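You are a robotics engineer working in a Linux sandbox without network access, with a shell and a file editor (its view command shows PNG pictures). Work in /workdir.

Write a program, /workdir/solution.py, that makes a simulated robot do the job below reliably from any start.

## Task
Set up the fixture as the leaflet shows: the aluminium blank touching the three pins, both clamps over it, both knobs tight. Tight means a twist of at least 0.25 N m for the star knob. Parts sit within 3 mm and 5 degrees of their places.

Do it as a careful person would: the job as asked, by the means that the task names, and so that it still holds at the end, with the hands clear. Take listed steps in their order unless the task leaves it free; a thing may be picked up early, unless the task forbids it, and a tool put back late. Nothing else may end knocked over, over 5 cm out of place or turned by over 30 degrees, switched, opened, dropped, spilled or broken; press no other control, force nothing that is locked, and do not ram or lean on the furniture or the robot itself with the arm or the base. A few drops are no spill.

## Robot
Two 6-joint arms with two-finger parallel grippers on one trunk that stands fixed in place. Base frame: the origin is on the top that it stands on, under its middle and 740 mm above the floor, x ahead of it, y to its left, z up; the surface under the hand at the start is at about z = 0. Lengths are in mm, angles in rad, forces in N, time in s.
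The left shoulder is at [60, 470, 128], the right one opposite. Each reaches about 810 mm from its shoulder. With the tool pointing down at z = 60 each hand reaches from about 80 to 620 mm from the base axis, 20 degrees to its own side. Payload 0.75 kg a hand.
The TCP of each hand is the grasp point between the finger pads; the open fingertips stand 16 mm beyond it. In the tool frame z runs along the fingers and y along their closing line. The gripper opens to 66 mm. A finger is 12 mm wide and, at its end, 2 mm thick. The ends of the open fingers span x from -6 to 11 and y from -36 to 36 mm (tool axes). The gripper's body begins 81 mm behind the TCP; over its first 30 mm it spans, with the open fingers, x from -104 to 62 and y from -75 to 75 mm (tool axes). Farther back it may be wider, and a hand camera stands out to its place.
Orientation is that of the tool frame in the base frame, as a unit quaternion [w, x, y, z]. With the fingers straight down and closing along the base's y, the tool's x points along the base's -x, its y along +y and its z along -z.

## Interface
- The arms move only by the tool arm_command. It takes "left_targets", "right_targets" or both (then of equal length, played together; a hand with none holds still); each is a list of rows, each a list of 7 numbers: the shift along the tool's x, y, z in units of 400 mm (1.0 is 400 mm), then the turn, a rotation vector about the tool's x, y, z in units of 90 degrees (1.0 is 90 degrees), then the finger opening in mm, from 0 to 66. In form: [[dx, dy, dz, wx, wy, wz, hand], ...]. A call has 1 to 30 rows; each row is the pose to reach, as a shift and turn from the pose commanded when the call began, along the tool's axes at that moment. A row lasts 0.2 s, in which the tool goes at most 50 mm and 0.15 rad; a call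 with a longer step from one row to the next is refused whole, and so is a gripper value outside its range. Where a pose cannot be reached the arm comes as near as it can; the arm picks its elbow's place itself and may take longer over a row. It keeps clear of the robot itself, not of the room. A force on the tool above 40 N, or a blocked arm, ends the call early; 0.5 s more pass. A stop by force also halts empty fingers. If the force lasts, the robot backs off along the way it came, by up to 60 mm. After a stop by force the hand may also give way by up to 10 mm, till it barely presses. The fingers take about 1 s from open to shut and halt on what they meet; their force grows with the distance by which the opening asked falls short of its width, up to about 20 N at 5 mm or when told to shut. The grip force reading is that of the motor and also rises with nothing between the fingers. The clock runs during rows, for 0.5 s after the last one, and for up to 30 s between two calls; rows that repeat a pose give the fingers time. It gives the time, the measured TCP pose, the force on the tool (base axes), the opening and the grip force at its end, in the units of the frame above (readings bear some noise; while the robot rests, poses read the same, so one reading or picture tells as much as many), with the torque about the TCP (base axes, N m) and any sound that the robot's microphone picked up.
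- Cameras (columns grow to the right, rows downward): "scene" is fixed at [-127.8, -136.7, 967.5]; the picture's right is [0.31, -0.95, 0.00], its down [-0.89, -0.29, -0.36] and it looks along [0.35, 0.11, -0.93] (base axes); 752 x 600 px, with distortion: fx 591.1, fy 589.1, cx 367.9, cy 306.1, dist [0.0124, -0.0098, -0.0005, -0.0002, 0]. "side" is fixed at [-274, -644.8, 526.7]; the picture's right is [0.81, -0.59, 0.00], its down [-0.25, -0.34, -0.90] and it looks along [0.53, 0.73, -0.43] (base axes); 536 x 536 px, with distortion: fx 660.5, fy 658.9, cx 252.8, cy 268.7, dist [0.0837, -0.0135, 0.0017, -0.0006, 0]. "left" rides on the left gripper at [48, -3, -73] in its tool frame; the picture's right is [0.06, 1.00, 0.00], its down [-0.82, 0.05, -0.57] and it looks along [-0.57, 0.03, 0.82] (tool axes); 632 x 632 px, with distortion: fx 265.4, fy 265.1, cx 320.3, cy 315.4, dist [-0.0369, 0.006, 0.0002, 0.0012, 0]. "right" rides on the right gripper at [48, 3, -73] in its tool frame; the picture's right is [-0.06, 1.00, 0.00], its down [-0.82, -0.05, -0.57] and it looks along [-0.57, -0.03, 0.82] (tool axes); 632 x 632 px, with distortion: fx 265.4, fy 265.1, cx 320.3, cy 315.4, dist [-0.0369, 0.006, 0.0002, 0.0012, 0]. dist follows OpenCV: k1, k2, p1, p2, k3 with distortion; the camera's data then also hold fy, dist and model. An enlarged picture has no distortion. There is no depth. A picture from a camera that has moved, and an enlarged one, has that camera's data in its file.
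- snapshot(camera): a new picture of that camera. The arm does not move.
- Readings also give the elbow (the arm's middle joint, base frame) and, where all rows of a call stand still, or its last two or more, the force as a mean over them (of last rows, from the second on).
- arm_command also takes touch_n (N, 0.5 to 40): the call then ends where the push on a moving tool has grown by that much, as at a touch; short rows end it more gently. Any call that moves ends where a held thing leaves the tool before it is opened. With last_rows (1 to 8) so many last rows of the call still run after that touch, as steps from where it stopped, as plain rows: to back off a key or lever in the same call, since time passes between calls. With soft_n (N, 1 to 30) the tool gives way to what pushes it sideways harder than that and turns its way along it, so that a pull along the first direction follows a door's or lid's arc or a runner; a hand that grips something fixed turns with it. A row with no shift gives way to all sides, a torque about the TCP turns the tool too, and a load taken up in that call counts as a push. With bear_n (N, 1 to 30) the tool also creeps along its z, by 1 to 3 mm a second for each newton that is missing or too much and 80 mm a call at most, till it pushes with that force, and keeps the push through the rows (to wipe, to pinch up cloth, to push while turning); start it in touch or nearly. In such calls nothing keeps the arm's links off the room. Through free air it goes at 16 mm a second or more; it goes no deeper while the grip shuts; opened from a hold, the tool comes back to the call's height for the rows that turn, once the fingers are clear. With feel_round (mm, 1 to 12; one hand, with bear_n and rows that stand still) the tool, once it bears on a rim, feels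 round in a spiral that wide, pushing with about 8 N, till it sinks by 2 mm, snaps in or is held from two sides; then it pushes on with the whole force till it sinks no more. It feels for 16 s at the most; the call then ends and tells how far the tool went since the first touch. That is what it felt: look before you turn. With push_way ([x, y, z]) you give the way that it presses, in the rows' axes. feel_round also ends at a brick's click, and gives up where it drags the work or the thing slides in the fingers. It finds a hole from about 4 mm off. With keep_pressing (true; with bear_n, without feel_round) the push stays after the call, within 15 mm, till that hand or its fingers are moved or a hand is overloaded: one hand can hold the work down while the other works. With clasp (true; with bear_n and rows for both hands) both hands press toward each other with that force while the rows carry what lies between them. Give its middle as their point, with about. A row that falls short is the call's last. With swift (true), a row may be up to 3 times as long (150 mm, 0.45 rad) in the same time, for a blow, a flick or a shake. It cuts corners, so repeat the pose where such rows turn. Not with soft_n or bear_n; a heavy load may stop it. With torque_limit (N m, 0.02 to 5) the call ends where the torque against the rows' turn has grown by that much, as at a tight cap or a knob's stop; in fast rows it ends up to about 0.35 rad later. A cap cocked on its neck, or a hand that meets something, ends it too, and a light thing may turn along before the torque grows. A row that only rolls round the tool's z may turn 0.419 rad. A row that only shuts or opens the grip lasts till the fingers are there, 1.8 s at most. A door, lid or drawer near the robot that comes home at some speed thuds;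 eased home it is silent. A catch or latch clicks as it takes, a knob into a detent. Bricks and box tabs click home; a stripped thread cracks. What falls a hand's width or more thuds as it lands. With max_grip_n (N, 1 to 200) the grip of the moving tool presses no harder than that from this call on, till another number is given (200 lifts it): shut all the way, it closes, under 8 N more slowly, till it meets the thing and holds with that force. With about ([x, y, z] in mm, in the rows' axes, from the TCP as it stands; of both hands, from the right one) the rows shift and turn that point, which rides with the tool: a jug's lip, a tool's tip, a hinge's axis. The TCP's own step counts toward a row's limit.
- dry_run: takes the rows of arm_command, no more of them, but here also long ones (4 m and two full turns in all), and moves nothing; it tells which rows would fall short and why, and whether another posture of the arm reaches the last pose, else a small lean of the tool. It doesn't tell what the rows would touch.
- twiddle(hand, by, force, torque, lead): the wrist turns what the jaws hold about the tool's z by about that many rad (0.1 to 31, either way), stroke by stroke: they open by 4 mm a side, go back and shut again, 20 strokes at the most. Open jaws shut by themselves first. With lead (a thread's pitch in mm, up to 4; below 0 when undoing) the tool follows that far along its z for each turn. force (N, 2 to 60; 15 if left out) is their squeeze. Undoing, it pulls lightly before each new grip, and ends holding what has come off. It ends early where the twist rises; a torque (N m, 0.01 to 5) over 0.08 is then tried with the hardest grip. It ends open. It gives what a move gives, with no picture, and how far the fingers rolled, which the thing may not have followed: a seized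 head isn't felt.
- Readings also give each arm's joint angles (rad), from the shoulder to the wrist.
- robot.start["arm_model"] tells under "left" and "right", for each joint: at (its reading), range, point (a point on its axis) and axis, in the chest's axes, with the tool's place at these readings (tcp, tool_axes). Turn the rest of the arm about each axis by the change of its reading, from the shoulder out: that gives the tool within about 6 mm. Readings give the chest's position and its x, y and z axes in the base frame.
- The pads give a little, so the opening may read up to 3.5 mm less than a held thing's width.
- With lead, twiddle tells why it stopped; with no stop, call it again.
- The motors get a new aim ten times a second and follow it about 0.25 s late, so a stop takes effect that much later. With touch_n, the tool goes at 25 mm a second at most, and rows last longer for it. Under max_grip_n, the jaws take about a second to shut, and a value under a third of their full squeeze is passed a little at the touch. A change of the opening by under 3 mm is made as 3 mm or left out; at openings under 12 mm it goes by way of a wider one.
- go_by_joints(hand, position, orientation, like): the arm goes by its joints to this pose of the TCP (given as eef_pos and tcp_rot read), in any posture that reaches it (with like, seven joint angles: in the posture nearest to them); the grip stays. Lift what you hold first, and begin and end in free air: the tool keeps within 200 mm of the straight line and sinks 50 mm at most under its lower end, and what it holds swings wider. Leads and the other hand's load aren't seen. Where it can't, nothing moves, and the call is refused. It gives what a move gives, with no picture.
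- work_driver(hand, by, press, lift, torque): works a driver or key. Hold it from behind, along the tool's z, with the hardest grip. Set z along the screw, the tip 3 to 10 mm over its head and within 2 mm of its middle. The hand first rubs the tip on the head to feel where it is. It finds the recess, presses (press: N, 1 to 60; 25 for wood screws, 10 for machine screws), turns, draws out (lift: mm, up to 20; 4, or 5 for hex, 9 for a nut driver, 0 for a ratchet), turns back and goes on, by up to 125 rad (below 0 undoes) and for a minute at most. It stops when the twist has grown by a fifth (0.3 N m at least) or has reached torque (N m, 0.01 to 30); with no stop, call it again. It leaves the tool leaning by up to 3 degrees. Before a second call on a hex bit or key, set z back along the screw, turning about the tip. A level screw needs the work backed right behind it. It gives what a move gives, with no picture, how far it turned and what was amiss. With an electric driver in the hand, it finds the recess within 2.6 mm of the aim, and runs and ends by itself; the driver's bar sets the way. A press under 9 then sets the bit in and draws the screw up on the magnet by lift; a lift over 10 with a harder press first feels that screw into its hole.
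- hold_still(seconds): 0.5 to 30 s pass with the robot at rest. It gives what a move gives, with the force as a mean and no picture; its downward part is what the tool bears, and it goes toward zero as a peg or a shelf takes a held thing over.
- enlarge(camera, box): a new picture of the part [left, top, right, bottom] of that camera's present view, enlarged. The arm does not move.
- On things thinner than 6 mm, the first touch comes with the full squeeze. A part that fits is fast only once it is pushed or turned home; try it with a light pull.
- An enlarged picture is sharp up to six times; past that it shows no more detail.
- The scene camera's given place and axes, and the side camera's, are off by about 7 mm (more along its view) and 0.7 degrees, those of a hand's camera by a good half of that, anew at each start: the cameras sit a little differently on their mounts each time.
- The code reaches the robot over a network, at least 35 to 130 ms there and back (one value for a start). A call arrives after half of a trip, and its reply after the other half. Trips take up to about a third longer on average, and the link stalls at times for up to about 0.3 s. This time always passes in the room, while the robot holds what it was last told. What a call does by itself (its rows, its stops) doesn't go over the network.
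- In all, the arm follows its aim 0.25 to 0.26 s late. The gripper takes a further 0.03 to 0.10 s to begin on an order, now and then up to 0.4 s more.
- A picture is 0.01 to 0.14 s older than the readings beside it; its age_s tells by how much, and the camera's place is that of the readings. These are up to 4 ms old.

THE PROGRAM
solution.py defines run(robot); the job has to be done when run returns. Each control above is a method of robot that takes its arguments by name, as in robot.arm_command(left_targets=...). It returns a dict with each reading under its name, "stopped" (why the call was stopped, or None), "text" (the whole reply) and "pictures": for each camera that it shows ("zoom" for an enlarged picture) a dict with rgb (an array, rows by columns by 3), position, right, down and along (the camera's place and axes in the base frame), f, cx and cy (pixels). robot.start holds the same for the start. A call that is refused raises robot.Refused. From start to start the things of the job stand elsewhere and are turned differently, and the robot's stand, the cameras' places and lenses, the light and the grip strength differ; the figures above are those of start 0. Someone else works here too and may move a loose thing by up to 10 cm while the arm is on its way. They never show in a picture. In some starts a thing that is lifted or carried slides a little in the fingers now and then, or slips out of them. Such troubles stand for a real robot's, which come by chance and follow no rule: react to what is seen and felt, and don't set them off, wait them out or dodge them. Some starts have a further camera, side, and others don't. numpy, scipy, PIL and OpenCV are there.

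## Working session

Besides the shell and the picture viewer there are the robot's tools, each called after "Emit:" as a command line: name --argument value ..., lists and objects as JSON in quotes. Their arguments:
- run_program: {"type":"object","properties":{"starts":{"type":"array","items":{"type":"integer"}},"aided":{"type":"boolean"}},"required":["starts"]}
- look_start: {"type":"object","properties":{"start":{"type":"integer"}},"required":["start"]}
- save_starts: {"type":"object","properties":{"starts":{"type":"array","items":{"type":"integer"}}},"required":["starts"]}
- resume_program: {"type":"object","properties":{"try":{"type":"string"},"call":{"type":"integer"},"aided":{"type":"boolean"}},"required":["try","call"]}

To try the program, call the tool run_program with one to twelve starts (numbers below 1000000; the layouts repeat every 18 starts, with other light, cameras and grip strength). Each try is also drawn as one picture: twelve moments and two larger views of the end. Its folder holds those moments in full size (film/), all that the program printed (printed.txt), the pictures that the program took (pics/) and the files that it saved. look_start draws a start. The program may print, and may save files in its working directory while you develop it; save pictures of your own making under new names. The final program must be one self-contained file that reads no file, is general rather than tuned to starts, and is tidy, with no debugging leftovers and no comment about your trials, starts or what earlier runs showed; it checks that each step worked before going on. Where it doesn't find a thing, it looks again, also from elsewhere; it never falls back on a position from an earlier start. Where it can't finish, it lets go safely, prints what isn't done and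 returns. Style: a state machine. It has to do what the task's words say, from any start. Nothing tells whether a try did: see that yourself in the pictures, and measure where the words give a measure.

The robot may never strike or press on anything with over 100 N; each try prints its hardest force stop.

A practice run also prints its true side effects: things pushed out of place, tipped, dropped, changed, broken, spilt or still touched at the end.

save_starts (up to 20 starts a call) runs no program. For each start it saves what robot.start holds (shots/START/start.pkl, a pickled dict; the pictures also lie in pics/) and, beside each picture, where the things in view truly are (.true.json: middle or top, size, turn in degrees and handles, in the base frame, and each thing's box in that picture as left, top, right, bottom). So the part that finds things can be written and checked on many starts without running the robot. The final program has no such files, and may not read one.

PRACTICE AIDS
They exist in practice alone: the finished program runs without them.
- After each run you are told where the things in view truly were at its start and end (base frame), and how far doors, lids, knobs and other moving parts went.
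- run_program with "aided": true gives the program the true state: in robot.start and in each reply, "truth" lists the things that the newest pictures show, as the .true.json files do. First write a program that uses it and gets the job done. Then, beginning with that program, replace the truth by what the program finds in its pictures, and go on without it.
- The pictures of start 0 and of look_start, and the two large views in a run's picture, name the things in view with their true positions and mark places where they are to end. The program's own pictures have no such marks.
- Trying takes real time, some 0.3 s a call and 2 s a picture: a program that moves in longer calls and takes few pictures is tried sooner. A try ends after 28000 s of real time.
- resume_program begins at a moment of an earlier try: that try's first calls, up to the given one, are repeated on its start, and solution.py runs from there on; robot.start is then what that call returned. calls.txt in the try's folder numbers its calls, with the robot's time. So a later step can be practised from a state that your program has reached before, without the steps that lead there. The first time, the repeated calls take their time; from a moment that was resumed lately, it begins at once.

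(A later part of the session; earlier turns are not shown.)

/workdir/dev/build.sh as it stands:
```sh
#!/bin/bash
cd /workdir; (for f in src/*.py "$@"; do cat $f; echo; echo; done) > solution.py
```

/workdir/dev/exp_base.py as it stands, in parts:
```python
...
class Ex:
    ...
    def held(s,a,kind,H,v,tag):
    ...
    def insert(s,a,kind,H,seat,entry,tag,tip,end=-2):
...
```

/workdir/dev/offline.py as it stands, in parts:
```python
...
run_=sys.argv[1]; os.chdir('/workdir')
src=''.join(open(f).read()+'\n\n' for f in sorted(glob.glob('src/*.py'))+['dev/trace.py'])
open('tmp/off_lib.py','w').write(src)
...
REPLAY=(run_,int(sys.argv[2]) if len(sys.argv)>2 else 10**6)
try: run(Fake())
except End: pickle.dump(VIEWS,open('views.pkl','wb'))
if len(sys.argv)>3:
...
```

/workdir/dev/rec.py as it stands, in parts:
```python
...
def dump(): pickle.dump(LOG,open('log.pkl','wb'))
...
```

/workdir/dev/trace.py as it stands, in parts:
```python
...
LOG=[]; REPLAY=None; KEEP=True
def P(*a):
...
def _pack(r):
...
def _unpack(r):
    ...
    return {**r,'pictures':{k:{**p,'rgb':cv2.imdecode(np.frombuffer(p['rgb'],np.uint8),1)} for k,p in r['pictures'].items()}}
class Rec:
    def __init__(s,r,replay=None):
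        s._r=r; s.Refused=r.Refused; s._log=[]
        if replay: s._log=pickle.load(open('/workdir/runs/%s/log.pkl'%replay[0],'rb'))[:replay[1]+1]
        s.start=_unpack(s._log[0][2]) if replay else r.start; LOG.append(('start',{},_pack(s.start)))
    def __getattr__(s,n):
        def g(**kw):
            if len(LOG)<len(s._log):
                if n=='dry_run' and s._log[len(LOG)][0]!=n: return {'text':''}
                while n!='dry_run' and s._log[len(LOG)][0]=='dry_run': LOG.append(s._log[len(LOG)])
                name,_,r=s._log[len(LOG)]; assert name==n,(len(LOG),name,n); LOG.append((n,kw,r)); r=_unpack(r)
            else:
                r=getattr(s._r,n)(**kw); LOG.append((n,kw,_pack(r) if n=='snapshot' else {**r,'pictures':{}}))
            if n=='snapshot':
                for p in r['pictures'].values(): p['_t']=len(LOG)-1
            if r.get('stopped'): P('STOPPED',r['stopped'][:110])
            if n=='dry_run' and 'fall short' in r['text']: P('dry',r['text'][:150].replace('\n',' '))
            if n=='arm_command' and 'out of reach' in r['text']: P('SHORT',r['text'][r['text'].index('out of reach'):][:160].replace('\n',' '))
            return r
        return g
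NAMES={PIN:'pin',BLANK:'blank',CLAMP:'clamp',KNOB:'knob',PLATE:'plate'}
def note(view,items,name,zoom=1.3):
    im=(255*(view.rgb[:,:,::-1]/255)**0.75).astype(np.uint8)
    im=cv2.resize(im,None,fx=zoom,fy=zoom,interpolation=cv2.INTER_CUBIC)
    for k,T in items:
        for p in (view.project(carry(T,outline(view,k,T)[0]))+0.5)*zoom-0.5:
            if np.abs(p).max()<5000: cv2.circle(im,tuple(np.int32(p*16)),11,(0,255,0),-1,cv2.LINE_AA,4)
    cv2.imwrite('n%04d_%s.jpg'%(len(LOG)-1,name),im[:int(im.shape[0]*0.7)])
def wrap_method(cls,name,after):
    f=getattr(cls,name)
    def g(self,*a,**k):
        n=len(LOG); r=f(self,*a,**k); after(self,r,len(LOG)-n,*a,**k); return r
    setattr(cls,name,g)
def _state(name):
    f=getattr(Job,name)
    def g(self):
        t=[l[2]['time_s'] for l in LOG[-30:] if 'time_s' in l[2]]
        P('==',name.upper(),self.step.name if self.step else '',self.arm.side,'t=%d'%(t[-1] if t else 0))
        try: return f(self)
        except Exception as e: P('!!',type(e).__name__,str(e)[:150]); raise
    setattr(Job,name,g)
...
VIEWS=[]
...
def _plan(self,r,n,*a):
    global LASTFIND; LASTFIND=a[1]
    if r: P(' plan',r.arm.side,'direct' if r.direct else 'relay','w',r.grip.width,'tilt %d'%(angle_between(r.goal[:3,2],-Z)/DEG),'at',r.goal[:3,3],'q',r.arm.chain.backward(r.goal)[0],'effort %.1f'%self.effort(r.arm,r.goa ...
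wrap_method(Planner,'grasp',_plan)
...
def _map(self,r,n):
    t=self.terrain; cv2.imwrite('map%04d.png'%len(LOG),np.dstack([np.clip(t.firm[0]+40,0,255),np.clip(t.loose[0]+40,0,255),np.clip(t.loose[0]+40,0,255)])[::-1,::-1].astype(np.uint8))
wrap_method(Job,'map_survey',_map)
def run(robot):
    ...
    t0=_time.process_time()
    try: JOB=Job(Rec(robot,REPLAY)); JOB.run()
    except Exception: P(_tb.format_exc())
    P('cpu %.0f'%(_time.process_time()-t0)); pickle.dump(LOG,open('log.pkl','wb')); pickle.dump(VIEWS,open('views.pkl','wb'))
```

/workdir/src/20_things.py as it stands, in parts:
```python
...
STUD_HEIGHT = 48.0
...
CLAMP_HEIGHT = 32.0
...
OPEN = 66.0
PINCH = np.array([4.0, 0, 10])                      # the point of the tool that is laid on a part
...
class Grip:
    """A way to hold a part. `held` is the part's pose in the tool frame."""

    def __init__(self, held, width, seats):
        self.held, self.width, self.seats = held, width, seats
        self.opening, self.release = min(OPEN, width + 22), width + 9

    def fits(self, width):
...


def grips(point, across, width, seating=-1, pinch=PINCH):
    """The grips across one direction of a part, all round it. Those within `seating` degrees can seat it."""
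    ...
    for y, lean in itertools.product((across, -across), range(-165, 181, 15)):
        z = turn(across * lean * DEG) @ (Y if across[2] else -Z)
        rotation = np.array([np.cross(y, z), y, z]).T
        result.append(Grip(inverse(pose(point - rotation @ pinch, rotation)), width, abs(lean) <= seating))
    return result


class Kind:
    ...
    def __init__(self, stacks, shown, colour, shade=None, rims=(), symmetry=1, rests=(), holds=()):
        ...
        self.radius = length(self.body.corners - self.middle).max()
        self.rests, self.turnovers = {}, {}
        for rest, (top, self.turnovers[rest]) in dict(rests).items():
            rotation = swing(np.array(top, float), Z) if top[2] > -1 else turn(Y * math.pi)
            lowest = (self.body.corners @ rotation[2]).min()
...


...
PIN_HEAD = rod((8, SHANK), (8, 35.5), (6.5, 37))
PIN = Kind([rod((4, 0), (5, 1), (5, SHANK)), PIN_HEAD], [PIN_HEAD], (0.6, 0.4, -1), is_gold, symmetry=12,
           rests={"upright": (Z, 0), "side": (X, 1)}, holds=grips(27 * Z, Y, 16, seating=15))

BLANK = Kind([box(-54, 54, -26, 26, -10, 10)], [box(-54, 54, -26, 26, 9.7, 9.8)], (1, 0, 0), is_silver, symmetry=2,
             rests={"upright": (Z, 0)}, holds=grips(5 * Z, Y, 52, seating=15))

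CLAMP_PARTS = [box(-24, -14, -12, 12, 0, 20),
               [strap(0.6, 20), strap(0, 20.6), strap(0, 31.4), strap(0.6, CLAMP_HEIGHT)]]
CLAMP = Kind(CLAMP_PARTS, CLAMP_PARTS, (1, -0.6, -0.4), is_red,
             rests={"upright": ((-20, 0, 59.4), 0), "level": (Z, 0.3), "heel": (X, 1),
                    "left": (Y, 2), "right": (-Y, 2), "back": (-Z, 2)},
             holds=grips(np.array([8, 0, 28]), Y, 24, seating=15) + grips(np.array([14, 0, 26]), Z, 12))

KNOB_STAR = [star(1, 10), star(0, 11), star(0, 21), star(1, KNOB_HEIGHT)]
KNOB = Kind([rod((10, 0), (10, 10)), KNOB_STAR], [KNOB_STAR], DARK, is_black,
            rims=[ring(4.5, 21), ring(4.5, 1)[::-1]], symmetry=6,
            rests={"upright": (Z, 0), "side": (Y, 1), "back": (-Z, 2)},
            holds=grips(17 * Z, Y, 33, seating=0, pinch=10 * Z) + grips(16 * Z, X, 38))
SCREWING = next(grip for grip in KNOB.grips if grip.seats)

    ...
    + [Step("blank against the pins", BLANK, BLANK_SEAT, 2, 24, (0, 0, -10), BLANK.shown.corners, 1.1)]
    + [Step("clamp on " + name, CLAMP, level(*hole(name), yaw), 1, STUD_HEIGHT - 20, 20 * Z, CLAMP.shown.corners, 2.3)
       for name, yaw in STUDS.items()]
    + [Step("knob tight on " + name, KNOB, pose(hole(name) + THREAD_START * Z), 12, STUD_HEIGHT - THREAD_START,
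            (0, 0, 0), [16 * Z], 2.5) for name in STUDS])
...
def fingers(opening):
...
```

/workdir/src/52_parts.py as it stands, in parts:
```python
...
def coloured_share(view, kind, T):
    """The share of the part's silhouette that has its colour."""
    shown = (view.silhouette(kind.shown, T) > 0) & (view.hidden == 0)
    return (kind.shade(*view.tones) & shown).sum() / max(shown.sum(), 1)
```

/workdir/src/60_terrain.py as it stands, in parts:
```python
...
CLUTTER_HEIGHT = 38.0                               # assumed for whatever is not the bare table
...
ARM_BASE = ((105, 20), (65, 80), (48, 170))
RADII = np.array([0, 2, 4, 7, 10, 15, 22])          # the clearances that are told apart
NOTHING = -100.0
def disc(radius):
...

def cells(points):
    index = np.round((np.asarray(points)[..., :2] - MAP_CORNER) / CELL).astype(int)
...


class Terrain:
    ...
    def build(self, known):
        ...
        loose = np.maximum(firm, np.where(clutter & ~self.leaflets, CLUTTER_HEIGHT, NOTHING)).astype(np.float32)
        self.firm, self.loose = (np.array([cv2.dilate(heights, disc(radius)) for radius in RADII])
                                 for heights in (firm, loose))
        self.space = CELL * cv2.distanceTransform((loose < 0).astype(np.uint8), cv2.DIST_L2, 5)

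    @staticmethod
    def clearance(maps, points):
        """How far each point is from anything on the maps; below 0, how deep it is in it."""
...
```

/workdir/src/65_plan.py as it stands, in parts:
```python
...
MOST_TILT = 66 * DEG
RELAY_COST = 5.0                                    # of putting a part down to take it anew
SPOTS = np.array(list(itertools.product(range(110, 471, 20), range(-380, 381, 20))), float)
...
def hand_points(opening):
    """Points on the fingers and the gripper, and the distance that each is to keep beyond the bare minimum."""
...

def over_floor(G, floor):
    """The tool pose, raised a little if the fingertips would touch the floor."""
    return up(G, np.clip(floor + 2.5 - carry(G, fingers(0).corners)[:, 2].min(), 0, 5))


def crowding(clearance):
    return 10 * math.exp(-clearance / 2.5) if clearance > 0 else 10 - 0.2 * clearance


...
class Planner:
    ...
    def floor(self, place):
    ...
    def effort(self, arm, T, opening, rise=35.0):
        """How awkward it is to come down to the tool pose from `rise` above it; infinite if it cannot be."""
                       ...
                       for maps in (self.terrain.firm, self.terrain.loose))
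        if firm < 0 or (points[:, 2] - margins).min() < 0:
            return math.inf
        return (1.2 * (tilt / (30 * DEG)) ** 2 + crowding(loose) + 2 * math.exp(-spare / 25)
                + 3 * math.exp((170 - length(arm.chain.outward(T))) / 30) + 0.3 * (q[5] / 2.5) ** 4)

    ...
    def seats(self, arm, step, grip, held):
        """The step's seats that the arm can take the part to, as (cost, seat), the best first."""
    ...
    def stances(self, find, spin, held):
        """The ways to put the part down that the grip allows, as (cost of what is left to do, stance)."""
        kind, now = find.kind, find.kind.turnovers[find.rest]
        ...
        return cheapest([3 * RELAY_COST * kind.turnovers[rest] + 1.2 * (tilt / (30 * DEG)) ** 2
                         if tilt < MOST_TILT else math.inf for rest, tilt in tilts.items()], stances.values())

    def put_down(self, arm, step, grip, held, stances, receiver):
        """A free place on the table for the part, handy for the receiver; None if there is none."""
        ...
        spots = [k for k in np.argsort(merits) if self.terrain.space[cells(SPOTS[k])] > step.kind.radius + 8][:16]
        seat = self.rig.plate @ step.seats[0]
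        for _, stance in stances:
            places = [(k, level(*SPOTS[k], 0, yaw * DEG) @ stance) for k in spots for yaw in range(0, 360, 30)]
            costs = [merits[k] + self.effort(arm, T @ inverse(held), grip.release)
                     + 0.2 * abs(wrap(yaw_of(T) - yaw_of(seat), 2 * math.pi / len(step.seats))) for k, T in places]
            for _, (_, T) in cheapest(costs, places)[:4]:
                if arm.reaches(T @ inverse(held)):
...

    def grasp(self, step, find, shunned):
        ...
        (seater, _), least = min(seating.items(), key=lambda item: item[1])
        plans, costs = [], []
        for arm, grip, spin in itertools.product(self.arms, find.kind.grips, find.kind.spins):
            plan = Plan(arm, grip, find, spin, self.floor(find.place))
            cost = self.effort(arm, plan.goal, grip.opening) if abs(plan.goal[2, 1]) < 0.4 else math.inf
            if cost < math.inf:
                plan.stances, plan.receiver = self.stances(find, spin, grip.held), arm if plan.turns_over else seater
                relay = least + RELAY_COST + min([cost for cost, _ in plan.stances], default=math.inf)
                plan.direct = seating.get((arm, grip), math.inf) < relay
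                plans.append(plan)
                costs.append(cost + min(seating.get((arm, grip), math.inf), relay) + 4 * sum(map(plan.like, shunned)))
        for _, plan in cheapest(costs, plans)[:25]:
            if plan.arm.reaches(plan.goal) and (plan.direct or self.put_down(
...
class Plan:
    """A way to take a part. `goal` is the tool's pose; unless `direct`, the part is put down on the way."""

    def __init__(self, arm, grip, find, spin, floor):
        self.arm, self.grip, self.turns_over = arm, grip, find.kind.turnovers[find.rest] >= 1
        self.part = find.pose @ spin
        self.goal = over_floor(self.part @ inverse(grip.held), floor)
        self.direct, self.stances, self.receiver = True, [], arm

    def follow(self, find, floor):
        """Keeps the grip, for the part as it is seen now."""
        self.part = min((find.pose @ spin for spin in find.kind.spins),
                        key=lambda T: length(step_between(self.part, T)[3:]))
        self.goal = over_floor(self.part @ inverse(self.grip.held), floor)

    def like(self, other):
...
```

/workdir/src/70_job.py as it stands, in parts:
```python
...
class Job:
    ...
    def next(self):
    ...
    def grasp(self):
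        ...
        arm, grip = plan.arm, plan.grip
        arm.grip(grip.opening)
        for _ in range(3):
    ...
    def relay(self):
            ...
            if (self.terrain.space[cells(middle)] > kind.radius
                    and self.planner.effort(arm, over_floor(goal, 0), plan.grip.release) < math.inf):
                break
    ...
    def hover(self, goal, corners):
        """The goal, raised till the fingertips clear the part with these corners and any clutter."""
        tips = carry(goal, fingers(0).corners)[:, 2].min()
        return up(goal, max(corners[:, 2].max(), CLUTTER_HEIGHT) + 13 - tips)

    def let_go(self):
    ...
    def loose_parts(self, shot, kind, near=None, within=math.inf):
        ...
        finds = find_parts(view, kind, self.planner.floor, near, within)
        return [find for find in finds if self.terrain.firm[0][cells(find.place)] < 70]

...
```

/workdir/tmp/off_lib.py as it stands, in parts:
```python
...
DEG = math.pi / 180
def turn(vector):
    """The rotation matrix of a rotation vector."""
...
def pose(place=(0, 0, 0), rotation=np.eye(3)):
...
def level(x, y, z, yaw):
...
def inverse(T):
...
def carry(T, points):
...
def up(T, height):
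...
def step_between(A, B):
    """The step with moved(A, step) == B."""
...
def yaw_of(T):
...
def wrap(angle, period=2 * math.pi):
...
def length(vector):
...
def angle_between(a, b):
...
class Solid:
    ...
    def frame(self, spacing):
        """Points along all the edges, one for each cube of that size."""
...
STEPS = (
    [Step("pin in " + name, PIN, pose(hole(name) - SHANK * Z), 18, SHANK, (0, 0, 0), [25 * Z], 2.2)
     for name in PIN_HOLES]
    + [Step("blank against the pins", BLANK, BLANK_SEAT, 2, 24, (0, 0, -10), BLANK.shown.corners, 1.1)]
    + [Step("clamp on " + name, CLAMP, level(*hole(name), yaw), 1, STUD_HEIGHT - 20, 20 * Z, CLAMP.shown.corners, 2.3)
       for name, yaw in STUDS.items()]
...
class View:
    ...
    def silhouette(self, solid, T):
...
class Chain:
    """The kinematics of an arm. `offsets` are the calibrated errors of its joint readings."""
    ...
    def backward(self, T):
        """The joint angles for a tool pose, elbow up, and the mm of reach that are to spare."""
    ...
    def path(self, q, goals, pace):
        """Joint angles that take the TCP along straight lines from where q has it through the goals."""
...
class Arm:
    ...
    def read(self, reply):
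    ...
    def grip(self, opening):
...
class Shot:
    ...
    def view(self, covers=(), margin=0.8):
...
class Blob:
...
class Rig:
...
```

View /workdir/tmp/g.png

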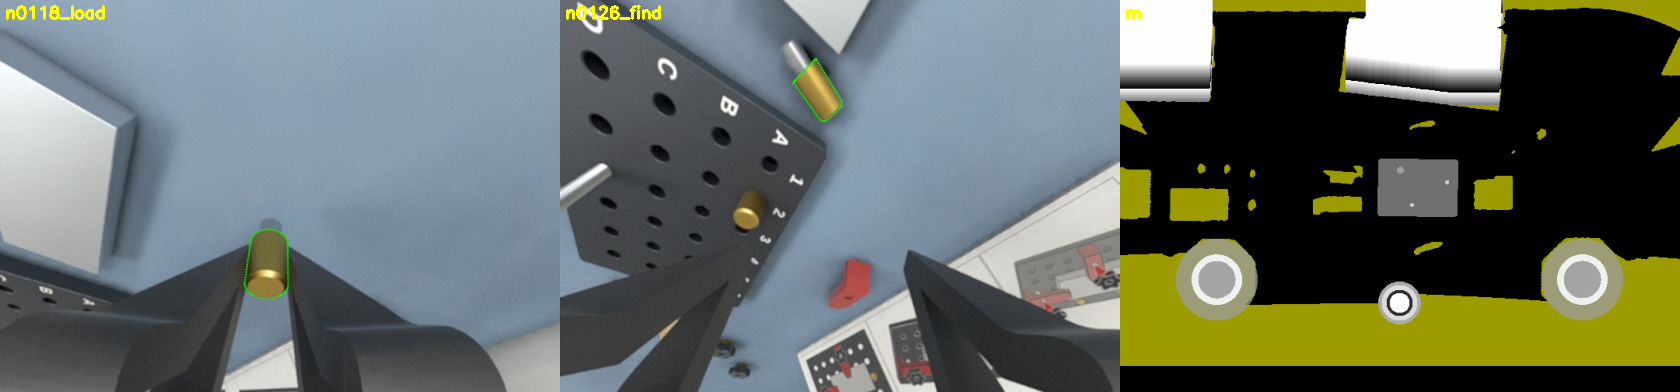

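```bash
cd /workdir && cat > dev/joints.py <<'EOF'
# python3 dev/joints.py RUN side a b : commanded joint change vs achieved (mrad) per call
exec(open('dev/dbg.py').read())
L=pickle.load(open('runs/%s/log.pkl'%sys.argv[1],'rb')); side=sys.argv[2]
ch=Chain(L[0][2],side)
def rd(r):
    w,x,y,z=r[side+'_tcp_rot']; return pose(r[side+'_eef_pos'],Rotation.from_quat([x,y,z,w]).as_matrix())
last=L[0][2]
np.set_printoptions(precision=1,suppress=True,linewidth=170,formatter={'float':lambda v:'%6.1f'%v})
for i,(n,kw,r) in enumerate(L):
    if n!='arm_command': continue
    if side+'_targets' in kw and int(sys.argv[3])<=i<=int(sys.argv[4]):
        row=np.array(kw[side+'_targets'][-1]); A=rd(last); C=A@pose(row[:3]*400,turn(row[3:6]*90*DEG)); qa,qc,qb=(ch.backward(T)[0] for T in (A,C,rd(r)))
        print(i,len(kw[side+'_targets']),'cmd',1000*(qc-qa),'got',1000*(qb-qa),'d',rd(r)[:3,3]-A[:3,3],'F',np.array(r[side+'_force']))
    last=r
EOF
python3 dev/joints.py 017_start12 right 304 333; python3 dev/joints.py 017_start12 right 400 427
```

```text
305 27 cmd [ 653.2  489.0 -901.9  181.6  516.7 2477.3] got [ 647.4  485.1 -908.3  147.8  516.9 2476.4] d [ -69.8  310.4   46.9] F [  -4.2   -5.3   -1.6]
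307 5 cmd [   8.2   10.8   77.0   -1.3  -78.9  -11.9] got [   8.4   13.4   53.4    1.5  -64.0    5.9] d [  -4.0    2.0  -22.7] F [   1.0    0.5    1.4]
308 3 cmd [   2.6  -20.8   14.5   -8.1  -15.6  -11.0] got [   4.0   -0.7   16.8   -4.4  -23.4  -10.0] d [  -0.7    0.8   -5.0] F [   6.4    7.8   -1.5]
309 3 cmd [  -8.6   -5.1    0.7    1.2    6.3    3.1] got [  -0.1   -3.8    8.1   -0.7    0.5   -2.4] d [  -1.0   -1.7   -0.3] F [   6.3    9.2   -3.0]
310 3 cmd [  -1.7   19.1  -24.0   -0.1   11.3   -0.0] got [  -0.2    0.8   -4.1    0.3    6.3   -1.2] d [  -0.1   -0.2    0.9] F [  -4.0   -4.4   -2.8]
311 3 cmd [  -1.7    4.3  -13.8   -0.0    9.6   -0.0] got [  -1.2   -1.6  -15.8   -0.5   10.6   -2.2] d [   1.7    1.2    5.3] F [  -6.3   -8.1   -2.9]
313 3 cmd [   3.3    3.3   32.5    0.1  -26.6   -8.3] got [  -0.1    6.0    8.5   -0.4  -16.9   -3.5] d [   0.7    0.7   -5.7] F [   0.8    1.5    1.1]
314 3 cmd [   0.0  -21.4   17.2   -0.0  -12.1    3.1] got [  -0.3   -0.7   24.3    1.4  -17.7   -3.0] d [  -1.6   -2.1   -6.6] F [   6.7   10.4   -2.1]
315 3 cmd [   0.0    8.2  -24.4    0.0   15.2   -0.0] got [  -0.2   -0.1   -9.1   -0.5   16.3    0.6] d [  -0.4   -0.8    2.9] F [  -3.2   -2.7   -3.7]
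316 3 cmd [  -0.0   14.7  -15.2    0.0    8.4   -0.1] got [   0.1   -0.1  -18.5   -0.6    8.5    1.1] d [   1.8    2.4    5.2] F [  -6.7   -8.9   -3.1]
317 3 cmd [   0.0  -18.0   26.4   -0.0  -16.0    0.1] got [  -0.0    0.6   -1.0   -0.0    0.4    0.0] d [   0.1    0.1    0.0] F [   2.0    3.6   -1.1]
318 3 cmd [  -0.0   -2.2   17.7   -0.0  -15.2    0.0] got [   0.1    0.4   13.6   -1.6  -18.0    0.9] d [   0.3   -0.1   -4.4] F [   4.7    5.2   -1.0]
319 3 cmd [   4.6   -6.1    9.7    0.2   -3.7   -0.1] got [  -0.6   -1.6   14.8    1.3   -7.6    1.0] d [  -1.2   -1.8   -3.3] F [   6.6    7.3   -2.4]
320 3 cmd [   1.4    8.2  -22.3    0.1   13.3   -0.0] got [   0.4   -0.7    1.6    1.0    4.5    0.7] d [  -1.1   -0.8    0.1] F [  -2.3   -4.1   -3.8]
321 4 cmd [  -3.3   19.7   -6.3   -0.1   -6.8   -0.0] got [   1.1    2.9   -6.2   -1.4   -5.1   -0.9] d [   1.2    2.1    0.0] F [  -6.1   -9.0   -1.9]
322 4 cmd [   0.0    0.9   18.9   -0.0   -9.4   -0.0] got [   0.4    3.9   -1.4    0.2   -2.7    1.8] d [   0.2    0.7   -1.6] F [   1.4    0.6    1.5]
323 3 cmd [  -0.0  -19.0   11.1   -0.0   -8.4    0.0] got [  -0.1   -1.6    3.5    1.2   -3.4   -0.9] d [  -0.2    0.0   -0.2] F [   1.7    3.2   -1.0]
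324 3 cmd [  -0.0   -2.6    9.8   -0.0   -6.8    0.0] got [  -0.3    1.3   20.7   -0.5  -20.2   -0.8] d [  -0.6   -1.4   -6.7] F [   7.3    9.6   -1.5]
325 4 cmd [   0.0   22.1    4.0    0.0   -9.4   -0.0] got [  -0.2   -0.6    6.6    0.9  -10.4   -0.1] d [   0.2    0.3   -1.7] F [   0.6    1.7    1.9]
326 4 cmd [   0.0    4.1    6.5   -0.0  -10.4   -0.0] got [   0.5    1.6    6.1   -2.4   -7.4    1.4] d [   0.0   -0.4   -2.7] F [  -0.2    1.2    0.3]
327 4 cmd [   0.0    5.4    4.2   -0.0   -9.5   -0.0] got [  -1.0   10.9    1.3    2.7   -5.0   -3.4] d [   0.0    0.0   -5.7] F [  -4.0   -5.1   -0.9]
328 4 cmd [   0.0    6.0    3.2    0.0   -9.1   -0.0] got [   0.1    5.1    0.1   -0.9   -3.8    1.3] d [   0.3    0.2   -2.7] F [  -1.0   -0.1    0.0]
329 4 cmd [   0.0    4.9    5.2   -0.0   -9.9   -0.0] got [   0.4    2.4   14.4   -0.2  -22.2   -1.7] d [   0.1    0.2   -5.6] F [   1.2    3.0    0.7]
330 4 cmd [  -5.3    6.8    0.8    7.7   -3.3  -19.0] got [  -1.9    4.1   -2.4    7.2    2.6   -9.3] d [  -0.4    0.3   -1.0] F [  -4.5   -6.0    2.3]
331 4 cmd [   3.3    2.5    4.5   -1.4   -6.6    3.0] got [  -0.5    1.3   -1.6    1.5    1.6   -0.6] d [   0.0    0.1   -0.1] F [   2.6    3.0    8.6]
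332 3 cmd [  -4.0    2.0    4.6   -0.1   -6.2    0.0] got [   0.8   -0.4    0.4   -1.6   -1.1   -1.0] d [   0.0    0.1    0.0] F [   1.8    1.3   10.5]
333 2 cmd [  -0.0   -6.5   -9.2   -0.5   15.3    3.4] got [   0.0    0.0    0.0    0.0    0.0    0.0] d [   0.0    0.0    0.0] F [  -0.3    1.5    3.1]
401 30 cmd [ 705.1  742.0 -1331.7    6.4  253.5 2760.5] got [ 700.9  735.0 -1320.6  -14.4  255.6 2758.9] d [   1.2  389.9   47.1] F [  -4.5  -11.4   -2.9]
402 1 cmd [   0.0    0.0    0.0    0.0    0.0    0.0] got [   0.4    1.8   -0.5   -0.0   -1.3    0.4] d [  -0.1    0.4   -0.8] F [  -4.7  -11.6   -4.8]
404 4 cmd [   2.9   14.7   63.6    1.6  -69.5   -3.1] got [   4.2   22.0   36.4   -1.8  -62.1    1.4] d [  -0.4    4.2  -22.7] F [  -0.2    0.8    1.1]
405 3 cmd [  -7.3  -27.3   22.3   -0.1  -11.8    0.0] got [   0.9   -1.5   28.9    0.9  -16.6    0.8] d [  -1.8   -2.9   -7.8] F [   5.2   13.8   -1.4]
406 3 cmd [  -1.9   18.4  -35.8   -0.1   25.5    0.0] got [  -0.5   -0.1  -37.1    1.8   36.3   -3.4] d [   0.4    1.3   11.1] F [  -4.0   -8.3   -3.3]
407 3 cmd [  -2.2    0.8   23.3   -0.1  -15.4    0.0] got [  -1.2    1.3    6.0   -1.7  -15.4    0.3] d [   1.5    1.2   -2.5] F [   0.5    3.3    2.0]
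408 3 cmd [   3.3  -25.3   21.2    0.1  -12.8   -0.0] got [  -0.8   -0.5   16.9    1.7   -8.4   -1.0] d [  -0.7   -2.1   -4.8] F [   3.9   13.7   -1.1]
410 3 cmd [  -0.0   23.8  -15.7    0.0   -1.5   -0.0] got [   0.5   -0.4   -0.3   -1.8   -2.9    2.2] d [   0.3    0.6    0.3] F [  -5.6  -10.9   -2.1]
411 3 cmd [   0.0    3.7   11.7    0.0   -5.0   -0.0] got [  -0.1   -0.3    2.7   -0.8  -13.1   -2.8] d [   0.9    1.8   -0.6] F [   1.6    2.1    0.6]
412 3 cmd [  -0.0   10.1  -23.0    4.1   20.9    0.0] got [  -0.1    7.0   -5.2   -0.2   20.6    2.8] d [  -1.1   -3.0   -2.2] F [  -5.1  -11.2   -1.5]
413 3 cmd [   4.1    8.6  -17.3   -1.4    8.7   -0.0] got [   0.1    9.4  -18.7    0.9   11.1    0.0] d [   0.4    1.7    0.5] F [  -3.3  -11.5   -3.2]
414 4 cmd [  -3.3    3.2   18.0   -0.1  -12.4    0.0] got [  -0.7    0.7    8.8    5.4  -16.6   -1.4] d [  -0.2    1.4   -3.0] F [   1.1    1.5    1.4]
415 4 cmd [  -4.4  -19.7   18.2   -0.1  -15.5    0.0] got [   0.0    0.1    0.2    0.0   -0.3   -0.0] d [   0.0    0.0   -0.1] F [   4.1    9.9    2.0]
416 4 cmd [  -1.1   -3.5   15.7   -0.0  -12.1    0.0] got [  -0.5   -7.4   13.7    1.0  -13.5   -0.7] d [   0.0   -0.2   -0.1] F [   3.7   10.0    5.1]
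417 3 cmd [  -1.0   -3.8   12.0   -0.0   -8.1    0.0] got [   0.6   -8.7   15.8   -1.7  -15.1    0.8] d [  -0.1   -0.3    0.0] F [   3.8   12.0    4.5]
418 3 cmd [   3.3   28.4  -26.4   -4.1   21.3   -0.0] got [  -2.0   13.1   -2.9   -0.1    7.7    0.8] d [   0.5   -1.8   -6.2] F [  -3.8   -7.2   -1.9]
419 4 cmd [   4.5    6.6   11.8    1.6   -9.7   -0.0] got [   1.1    8.6    1.0   -3.7   -3.3   -1.2] d [   0.1   -0.1   -4.9] F [   0.6    1.1    1.4]
420 4 cmd [   1.5    7.6   -5.0    0.0   -7.3   -0.0] got [   0.8   10.1   -2.9   -0.9   -0.1    1.0] d [  -0.2    0.2   -4.6] F [  -2.0   -5.2   -0.7]
421 4 cmd [  -3.3  -24.4   32.5   -0.1  -36.1    0.0] got [  -0.3    2.1   12.5    1.9  -24.5   -0.6] d [   0.4    1.6   -4.9] F [   2.1    7.8   -1.0]
422 4 cmd [   0.0    8.5   13.8    0.0  -13.7   -0.0] got [  -0.3   -1.1   25.7    0.0  -24.6   -0.4] d [  -0.4   -1.5   -7.0] F [   3.1    9.4    0.5]
423 4 cmd [   4.2   14.6   -4.9    0.1   -5.7   -0.0] got [  -0.5    0.3    0.5    1.0   -7.9   -0.7] d [   0.6    1.3   -0.3] F [   1.6    2.6    4.6]
424 4 cmd [   1.0  -17.5   15.8    0.0  -10.2   -0.0] got [   0.3   -1.9    3.6   -0.9   -3.4    0.4] d [   0.0   -0.1    0.0] F [   3.0    7.2    1.6]
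425 3 cmd [   1.1   -1.6    8.1    0.0   -6.4   -0.0] got [   0.3   -1.5    2.8   -0.9   -3.1    0.5] d [   0.0    0.0    0.0] F [   4.4    8.9    3.4]
426 3 cmd [   1.2   -1.7    8.3    0.0   -6.5   -0.0] got [   0.5   -5.5   10.1   -0.9  -10.8    0.7] d [  -0.1    0.0    0.0] F [   4.9   10.6    5.0]
427 2 cmd [   0.0   -6.4  -15.2    0.0   21.7   -0.0] got [  -0.3    0.4   -1.5    1.8    9.1    2.2] d [  -0.7   -1.3    0.2] F [   2.7    5.8   -3.0]
```

```bash
cd /workdir && cat > dev/ed.py <<'EOF'
def sub(f,a,b,n=1):
    f='/workdir/'+f; s=open(f).read(); assert s.count(a)>=1,(f,a); assert n!=1 or s.count(a)==1,(f,a,s.count(a)); open(f,'w').write(s.replace(a,b))
EOF
python3 - <<'EOF'
exec(open('/workdir/dev/ed.py').read())
f='src/20_things.py'
sub(f,'''    """A way to hold a part. `held` is the part's pose in the tool frame."""

    def __init__(self, held, width, seats):
        self.held, self.width, self.seats = held, width, seats
        self.opening, self.release = min(OPEN, width + 22), width + 9
''','''    """A way to hold a part. `held` is the part's pose in the tool frame; `cost` marks a makeshift."""

    def __init__(self, held, width, seats, cost):
        self.held, self.width, self.seats, self.cost = held, width, seats, cost
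        self.opening, self.release = min(OPEN, width + 22), width + 9
''')
sub(f,'''def grips(point, across, width, seating=-1, pinch=PINCH):''','''def grips(point, across, width, seating=-1, cost=0, pinch=PINCH):''')
sub(f,'''        z = turn(across * lean * DEG) @ (Y if across[2] else -Z)
        rotation = np.array([np.cross(y, z), y, z]).T
        result.append(Grip(inverse(pose(point - rotation @ pinch, rotation)), width, abs(lean) <= seating))
''','''        z = turn(across * lean * DEG) @ (Y if across[2] else -Z)
        rotation = np.array([np.cross(y, z), y, z]).T
        result.append(Grip(inverse(pose(point - rotation @ pinch, rotation)), width, abs(lean) <= seating, cost))
''')
sub(f,'''        self.rests, self.turnovers = {}, {}
        for rest, (top, self.turnovers[rest]) in dict(rests).items():
''','''        self.rests, self.turnovers = {}, {}
        for rest, (top, self.turnovers[rest]) in dict(rests).items():
''')
sub(f,'''is_gold, symmetry=12,
           rests={"upright": (Z, 0), "side": (X, 1)}, holds=grips(27 * Z, Y, 16, seating=15))
''','''is_gold, symmetry=24,
           rests={"upright": (Z, 0), "side": (X, 1)},
           holds=grips(27 * Z, Y, 16, seating=15) + grips(18 * Z, Y, 16, cost=2) + grips(33 * Z, Y, 16, cost=2)
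           + grips(6 * Z, Y, 10, cost=4) + grips(18.5 * Z, Z, 37, cost=4))
''')
sub(f,'''             rests={"upright": (Z, 0)}, holds=grips(5 * Z, Y, 52, seating=15))
''','''             rests={"upright": (Z, 0)},
             holds=grips(5 * Z, Y, 52, seating=15) + [
                 grip for x in (-25, 25) for grip in grips(np.array([x, 0, 3]), Y, 52, cost=4)])
''')
sub(f,'''             holds=grips(np.array([8, 0, 28]), Y, 24, seating=15) + grips(np.array([14, 0, 26]), Z, 12))
''','''             holds=grips(np.array([8, 0, 28]), Y, 24, seating=15) + grips(np.array([14, 0, 26]), Z, 12)
             + [grip for x in (-17, 26) for grip in grips(np.array([x, 0, 26]), Y, 24, cost=4)]
             + grips(np.array([-19, 0, 16]), Z, 32, cost=4))
''')
sub(f,'''            rests={"upright": (Z, 0), "side": (Y, 1), "back": (-Z, 2)},
            holds=grips(17 * Z, Y, 33, seating=0, pinch=10 * Z) + grips(16 * Z, X, 38))
''','''            rests={"upright": (Z, 0), "side": (Y, 1), "leaning": ((0, 10.5, 6.5), 1), "back": (-Z, 2)},
            holds=grips(17 * Z, Y, 33, seating=0, pinch=10 * Z) + grips(16 * Z, X, 38))
''')
sub(f,'''1, STUD_HEIGHT - 20, 20 * Z, CLAMP.shown.corners, 2.3)
''','''1, STUD_HEIGHT - 20, 20 * Z,
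            [(-24, 0, CLAMP_HEIGHT), (46, 0, CLAMP_HEIGHT)], 2.5)
''')

f='src/60_terrain.py'
sub(f,'RADII = np.array([0, 2, 4, 7, 10, 15, 22])          # the clearances that are told apart','RADII = np.array([-4, -2, 0, 2, 4, 7, 10, 15, 22])  # the clearances that are told apart')
sub(f,'''        self.firm, self.loose = (np.array([cv2.dilate(heights, disc(radius)) for radius in RADII])
                                 for heights in (firm, loose))
''','''        self.firm, self.loose = (np.array([grown(heights, radius) for radius in RADII]) for heights in (firm, loose))
''')
sub(f,'''def cells(points):''','''def grown(heights, radius):
    return (cv2.dilate if radius > 0 else cv2.erode)(heights, disc(abs(radius)))


def cells(points):''')
sub(f,'''    @staticmethod
    def clearance(''','''    def height(self, place):
        return self.firm[RADII == 0][0][cells(place)]

    @staticmethod
    def clearance(''')
sub('src/70_job.py','self.terrain.firm[0][cells(find.place)] < 70','self.terrain.height(find.place) < 70')
sub('dev/trace.py','t.firm[0]','t.firm[2]'); sub('dev/trace.py','t.loose[0]','t.loose[2]',2)

f='src/65_plan.py'
sub(f,'''def over_floor(G, floor):
    """The tool pose, raised a little if the fingertips would touch the floor."""
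    return up(G, np.clip(floor + 2.5 - carry(G, fingers(0).corners)[:, 2].min(), 0, 5))


def crowding(clearance):
    return 10 * math.exp(-clearance / 2.5) if clearance > 0 else 10 - 0.2 * clearance
''','''def lowest(T, opening):
    """The height of the hand's lowest point, with the tool at T."""
    return (hand_points(opening)[0] @ T[2, :3]).min() + T[2, 3]


def crowding(clearance):
    return 10 * math.exp(-clearance / 2.5) if clearance > 0 else 10 - max(2 * clearance, 0.2 * clearance - 8)
''')
sub(f,'''        if firm < 0 or (points[:, 2] - margins).min() < 0:
            return math.inf
        return (1.2 * (tilt / (30 * DEG)) ** 2 + crowding(loose) + 2 * math.exp(-spare / 25)
''','''        if firm < -2 or (points[:, 2] - margins).min() < 0:
            return math.inf
        return (1.2 * (tilt / (30 * DEG)) ** 2 + crowding(loose) + 10 * (firm < 0) + 2 * math.exp(-spare / 25)
''')
sub(f,'''        seat = self.rig.plate @ step.seats[0]
        for _, stance in stances:
            places = [(k, level(*SPOTS[k], 0, yaw * DEG) @ stance) for k in spots for yaw in range(0, 360, 30)]
            costs = [merits[k] + self.effort(arm, T @ inverse(held), grip.release)
                     + 0.2 * abs(wrap(yaw_of(T) - yaw_of(seat), 2 * math.pi / len(step.seats))) for k, T in places]
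''','''        for _, (rest, stance) in stances:
            places = [(k, level(*SPOTS[k], 0, yaw * DEG) @ stance) for k in spots for yaw in range(0, 360, 30)]
            costs = [merits[k] + self.effort(arm, T @ inverse(held), grip.release) + self.askew(step, rest, T, receiver)
                     for k, T in places]
''')
sub(f,'''    def put_down(self''','''    def askew(self, step, rest, T, receiver):
        """The cost of the way that a part put down at T faces. What is to come up next should face the arm."""
        kind = step.kind
        if kind.turnovers[rest] < 1:
            return 0.2 * abs(wrap(yaw_of(T) - yaw_of(self.rig.plate @ step.seats[0]), 2 * math.pi / len(step.seats)))
        ahead = next(other for other in kind.rests if kind.turnovers[other] == kind.turnovers[rest] - 1)
        top = T[:2, :3] @ kind.rests[ahead][2, :3]
        return 2 * angle_between(top, receiver.chain.shoulder[:2] - T[:2, 3])

    def put_down(self''')
sub(f,'''as (cost of what is left to do, stance)."""''','''as (cost of what is left to do, (rest, stance))."""''')
sub(f,'for rest, tilt in tilts.items()], stances.values())','for rest, tilt in tilts.items()], stances.items())')
sub(f,'''        for arm, grip, spin in itertools.product(self.arms, find.kind.grips, find.kind.spins):
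            plan = Plan(arm, grip, find, spin, self.floor(find.place))
            cost = self.effort(arm, plan.goal, grip.opening) if abs(plan.goal[2, 1]) < 0.4 else math.inf
            if cost < math.inf:
                plan.stances, plan.receiver = self.stances(find, spin, grip.held), arm if plan.turns_over else seater
                relay = least + RELAY_COST + min([cost for cost, _ in plan.stances], default=math.inf)
                plan.direct = seating.get((arm, grip), math.inf) < relay
                plans.append(plan)
                costs.append(cost + min(seating.get((arm, grip), math.inf), relay) + 4 * sum(map(plan.like, shunned)))
''','''        for grip, spin in itertools.product(find.kind.grips, find.kind.spins):
            _, slant, steepness = (find.pose @ spin)[2, :3] @ grip.held[:3, :3].T
            if abs(slant) > 0.4 or -steepness < math.cos(MOST_TILT):
                continue
            stances = self.stances(find, spin, grip.held)
            relay = least + RELAY_COST + min([cost for cost, _ in stances], default=math.inf)
            for arm, opening in itertools.product(self.arms, (grip.opening, grip.release)):
                plan, direct = Plan(arm, grip, opening, find, spin, floor), seating.get((arm, grip), math.inf)
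                plan.direct, plan.stances, plan.receiver = direct < relay, stances, arm if turns_over else seater
                plans.append(plan)
                costs.append(self.effort(arm, plan.goal, opening) + grip.cost + 2 * (opening < grip.opening)
                             + 10 * slant ** 2 + min(direct, relay) + 4 * sum(map(plan.like, shunned)))
''')
sub(f,'''        plans, costs = [], []
''','''        plans, costs, floor, turns_over = [], [], self.floor(find.place), find.kind.turnovers[find.rest] >= 1
''')
sub(f,'''    def __init__(self, arm, grip, find, spin, floor):
        self.arm, self.grip, self.turns_over = arm, grip, find.kind.turnovers[find.rest] >= 1
        self.part = find.pose @ spin
        self.goal = over_floor(self.part @ inverse(grip.held), floor)
        self.direct, self.stances, self.receiver = True, [], arm
''','''    def __init__(self, arm, grip, opening, find, spin, floor):
        self.arm, self.grip, self.opening = arm, grip, opening
        self.direct, self.stances, self.receiver = True, [], arm
        self.aim(find.pose @ spin, floor)

    def aim(self, part, floor):
        """Sets the goal, a little higher if the fingertips would touch the floor."""
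        self.part, goal = part, part @ inverse(self.grip.held)
        self.goal = up(goal, min(max(floor + 2.5 - lowest(goal, self.opening), 0), 5))
''')
sub(f,'''        self.part = min((find.pose @ spin for spin in find.kind.spins),
                        key=lambda T: length(step_between(self.part, T)[3:]))
        self.goal = over_floor(self.part @ inverse(self.grip.held), floor)
''','''        self.aim(min((find.pose @ spin for spin in find.kind.spins),
                     key=lambda T: length(step_between(self.part, T)[3:])), floor)
''')
f='src/70_job.py'
sub(f,'arm.grip(grip.opening)','arm.grip(plan.opening)')
sub(f,'self.planner.effort(arm, over_floor(goal, 0), plan.grip.release)','self.planner.effort(arm, up(goal, 3), plan.grip.release)')
sub(f,'''        tips = carry(goal, fingers(0).corners)[:, 2].min()
        return up(goal, max(corners[:, 2].max(), CLUTTER_HEIGHT) + 13 - tips)
''','''        return up(goal, max(corners[:, 2].max(), CLUTTER_HEIGHT) + 13 - lowest(goal, self.arm.opening))
''')
sub('src/52_parts.py','''    shown = (view.silhouette(kind.shown, T) > 0) & (view.hidden == 0)
''','''    shown = (cv2.erode(view.silhouette(kind.shown, T), np.ones((5, 5), np.uint8)) > 0) & (view.hidden == 0)
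''')
sub('dev/trace.py',"'w',r.grip.width,","'w',r.grip.width,'o',r.opening,'c',r.grip.cost,")
sub('dev/trace.py',"self.effort(r.arm,r.goal,r.grip.opening)","self.effort(r.arm,r.goal,r.opening)")
EOF
cat > tmp/q1.py <<'EOF'
import time
J=JOB; pl=J.planner
EOF
sed -i 's/^except End: /except (End,AssertionError): /' dev/offline.py
time python3 dev/offline.py 017_start13 126; tail -12 tmp/off/out.txt | cut -c1-200
```

```text
    ~~~~~~~~~~~^^^^^^^^^^^^^^^^^^^^^^^^^^^^^^^^^^^^^^
  File "/workdir/tmp/off_lib.py", line 698, in follow
    self.send(commands[first:first + 31])
    ~~~~~~~~~^^^^^^^^^^^^^^^^^^^^^^^^^^^^
  File "/workdir/tmp/off_lib.py", line 715, in send
    reply = self.robot.arm_command(**self.rows(commands), **options)
  File "/workdir/tmp/off_lib.py", line 1765, in g
    name,_,r=s._log[len(LOG)]; assert name==n,(len(LOG),name,n); LOG.append((n,kw,r)); r=_unpack(r)
                                      ^^^^^^^
AssertionError: (46, 'snapshot', 'arm_command')

[45] cpu 10
real	0m10.717s
user	0m10.126s
sys	0m0.724s
```

```bash
cd /workdir && sed -n 118,128p runs/017_start13/calls.txt | cut -c1-150; python3 - <<'EOF'
s=open('/workdir/dev/trace.py').read()
a=s.index('class Rec:'); b=s.index('NAMES=')
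s=s[:a]+'''class Rec:
    def __init__(s,r):
        s._r=r; s.Refused=r.Refused
        if not LOG: s.start=r.start; LOG.append(('start',{},_pack(s.start)))
    def __getattr__(s,n):
        def g(**kw):
            try: r=getattr(s._r,n)(**kw)
            except s.Refused as e: LOG.append(('refused',kw,{})); raise
            LOG.append((n,kw,_pack(r) if n=='snapshot' else {**r,'pictures':{}}))
            if n=='snapshot':
                for p in r['pictures'].values(): p['_t']=len(LOG)-1
            if r.get('stopped'): P('STOPPED',r['stopped'][:110])
            if n=='dry_run' and 'fall short' in r['text']: P('dry',r['text'][:150].replace('\\n',' '))
            if n=='arm_command' and 'out of reach' in r['text']: P('SHORT',r['text'][r['text'].index('out of reach'):][:160].replace('\\n',' '))
            return r
        return g
import io, zlib
CHECKS=[]
class _Out(pickle.Pickler):
    def persistent_id(s,o):
        if isinstance(o,type) and globals().get(o.__name__) is o and o.__name__!='Rotation': return ('name',o.__name__)
        if isinstance(o,Rec): return ('robot',0)
        if isinstance(o,Kind): return ('name',NAMES[o].upper())
        if isinstance(o,Step): return ('step',STEPS.index(o))
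        if isinstance(o,dict) and '_t' in o: return ('pic',o['_t'])
        if isinstance(o,np.ndarray) and o.dtype==np.float32 and o.size>1e5: return ('none',0)
class _In(pickle.Unpickler):
    def persistent_load(s,p):
        k,v=p
        if k=='pic': return {**list(_unpack(LOG[v][2])['pictures'].values())[0],'_t':v}
        return globals()[v] if k=='name' else s.robot if k=='robot' else STEPS[v] if k=='step' else None
def checkpoint(job,name):
    f=io.BytesIO(); _Out(f).dump({**job.__dict__,'trouble':None}); CHECKS.append((len(LOG)-1,name,zlib.compress(f.getvalue(),1)))
def restore(robot,folder,call,name=None):
    LOG[:]=pickle.load(open('/workdir/runs/%s/log.pkl'%folder,'rb'))[:call+1]
    _,name,data=[c for c in pickle.load(open('/workdir/runs/%s/checks.pkl'%folder,'rb')) if c[0]==call and name in (None,c[1])][0]
    rec=Rec(robot); rec.start=_unpack(LOG[0][2]); job=Job(rec)
    u=_In(io.BytesIO(zlib.decompress(data))); u.robot=rec; job.__dict__.update(u.load())
    job.terrain.robot=Terrain(job.arms).robot
    if job.rig.plate is not None: job.terrain.build(job.fixture())
    def first(): del job.survey; return State[name.upper()]
    job.survey=first
    return job
'''+s[b:]
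s=s.replace("""        try: return f(self)
""","""        checkpoint(self,name)
        try: return f(self)
""")
s=s.replace("JOB=Job(Rec(robot,REPLAY)); JOB.run()","JOB=restore(robot,*REPLAY) if REPLAY else Job(Rec(robot)); JOB.run()")
s=s.replace("pickle.dump(VIEWS,open('views.pkl','wb'))","pickle.dump(VIEWS,open('views.pkl','wb')); pickle.dump(CHECKS,open('checks.pkl','wb'))")
open('/workdir/dev/trace.py','w').write(s)
open('/workdir/dev/offline.py','w').write('''# restore a checkpoint offline:  python3 dev/offline.py RUN call state script   (JOB is the job; fake robot replays snapshots if STEP)
import sys, os, glob, pickle, shutil
os.chdir('/workdir')
src=''.join(open(f).read()+'\\n\\n' for f in sorted(glob.glob('src/*.py'))+['dev/trace.py'])
open('tmp/off_lib.py','w').write(src)
exec(compile(src,'/workdir/tmp/off_lib.py','exec'))
sys.path.insert(0,'/workdir/tmp'); from grid import grid
np.set_printoptions(precision=2,suppress=True,linewidth=170)
FULL=pickle.load(open('runs/%s/log.pkl'%sys.argv[1],'rb'))
class End(BaseException): pass
class Fake:
    class Refused(Exception): pass
    def __getattr__(s,n):
        if n=='dry_run': return lambda **k:{'text':''}
        raise End()
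JOB=J=restore(Fake(),sys.argv[1],int(sys.argv[2]),sys.argv[3])
def shot_at(i):
    """The Shot of a logged snapshot, with the checkpoint's calibration."""
    side=FULL[i][1]['camera']; arm=[a for a in J.arms if a.side==side][0]
    arm.read([l[2] for l in FULL[:i] if l[0]=='arm_command'][-1])
    s=Shot.__new__(Shot); s.arm,s.q,s.width=arm,arm.q,arm.width; s.picture={**_unpack(FULL[i][2])['pictures'][side],'_t':i}; return s
script=open(sys.argv[4]).read()
shutil.rmtree('tmp/off',ignore_errors=True); os.makedirs('tmp/off'); os.chdir('tmp/off')
try: exec(script)
except End: pass
if os.path.exists('out.txt'): print(open('out.txt').read()[-3000:])
''')
EOF
cat > dev/resume.sh <<'EOF'
#!/bin/bash
# dev/resume.sh RUN call state
cd /workdir; echo "REPLAY=('$1',$2,'$3')" > tmp/replay_set.py; dev/build.sh dev/trace.py tmp/replay_set.py
EOF
chmod +x dev/resume.sh
cat > dev/brief.py <<'EOF'
# python3 dev/brief.py RUNPREFIX : one paragraph per start
import sys,glob,re
for d in sorted(glob.glob('/workdir/runs/%s*'%sys.argv[1]),key=lambda d:int(re.findall(r'start(\d+)',d)[0])):
    L=open(d+'/out.txt').read().split('\n'); n=int(re.findall(r'start(\d+)',d)[0]); print('##',d.split('/')[-1],'layout',n%18,L[-2],'|',open(d+'/printed.txt').read().strip().replace('\n','; ')[:150])
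    step=''; last=None; shown=0
    for l in L:
        m=re.match(r'\[(\d+)\] == (\w+) (.*) (left|right) t=',l)
        if m: step=m.group(3)
        if '!!' in l or 'SHORT' in l or ' dry ' in l or l.endswith(' False') and 'seated' in l or l.endswith(' None') or ' plan ' in l and 'relay' in l or 'Error' in l or (m and m.group(2)=='SURVEY' and m.group(1)!='0'):
            if 'fingers' in l and '!!' not in l or 'put down' in l: continue
            key=re.sub(r'[\d.\-\[\] ]','',l)[:25]
            if key!=last and shown<int(sys.argv[2] if len(sys.argv)>2 else 10): print('   ',step[:14],'|',re.sub(r'  +',' ',l)[:125]); shown+=1
            last=key
EOF
python3 dev/brief.py 017; dev/build.sh dev/trace.py; python3 -c "import solution"
```

```text
118 180.1 s snapshot
119 180.3 s dry_run
120 183.1 s arm_command
121 184.5 s arm_command
122 185.7 s arm_command
123 187.6 s arm_command
124 187.8 s dry_run
125 189.4 s arm_command
126 189.5 s snapshot
127 192.9 s arm_command
128 194.1 s arm_command
## 017_start12 layout 12 [690] cpu 40 | 
    clamp on D3 | [336] seated clamp on D3 0.95 share 0.94 [-0.6 2.7 0.2 3.9 0.1 0.3] False
## 017_start13 layout 13 [194] cpu 46 | Not done: pin in A4 (there is no way to take the part to its place); Not done: pin in B1; Not done: blank against the pins; Not done: clamp on D3; Not
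    pin in A4 | [120] !! Stopped stopped in row 9 (left hand): the held thing left the tool; the commanded pose is now the measured one
    pin in A4 | [126] !! Trouble there is no way to take the part to its place
```

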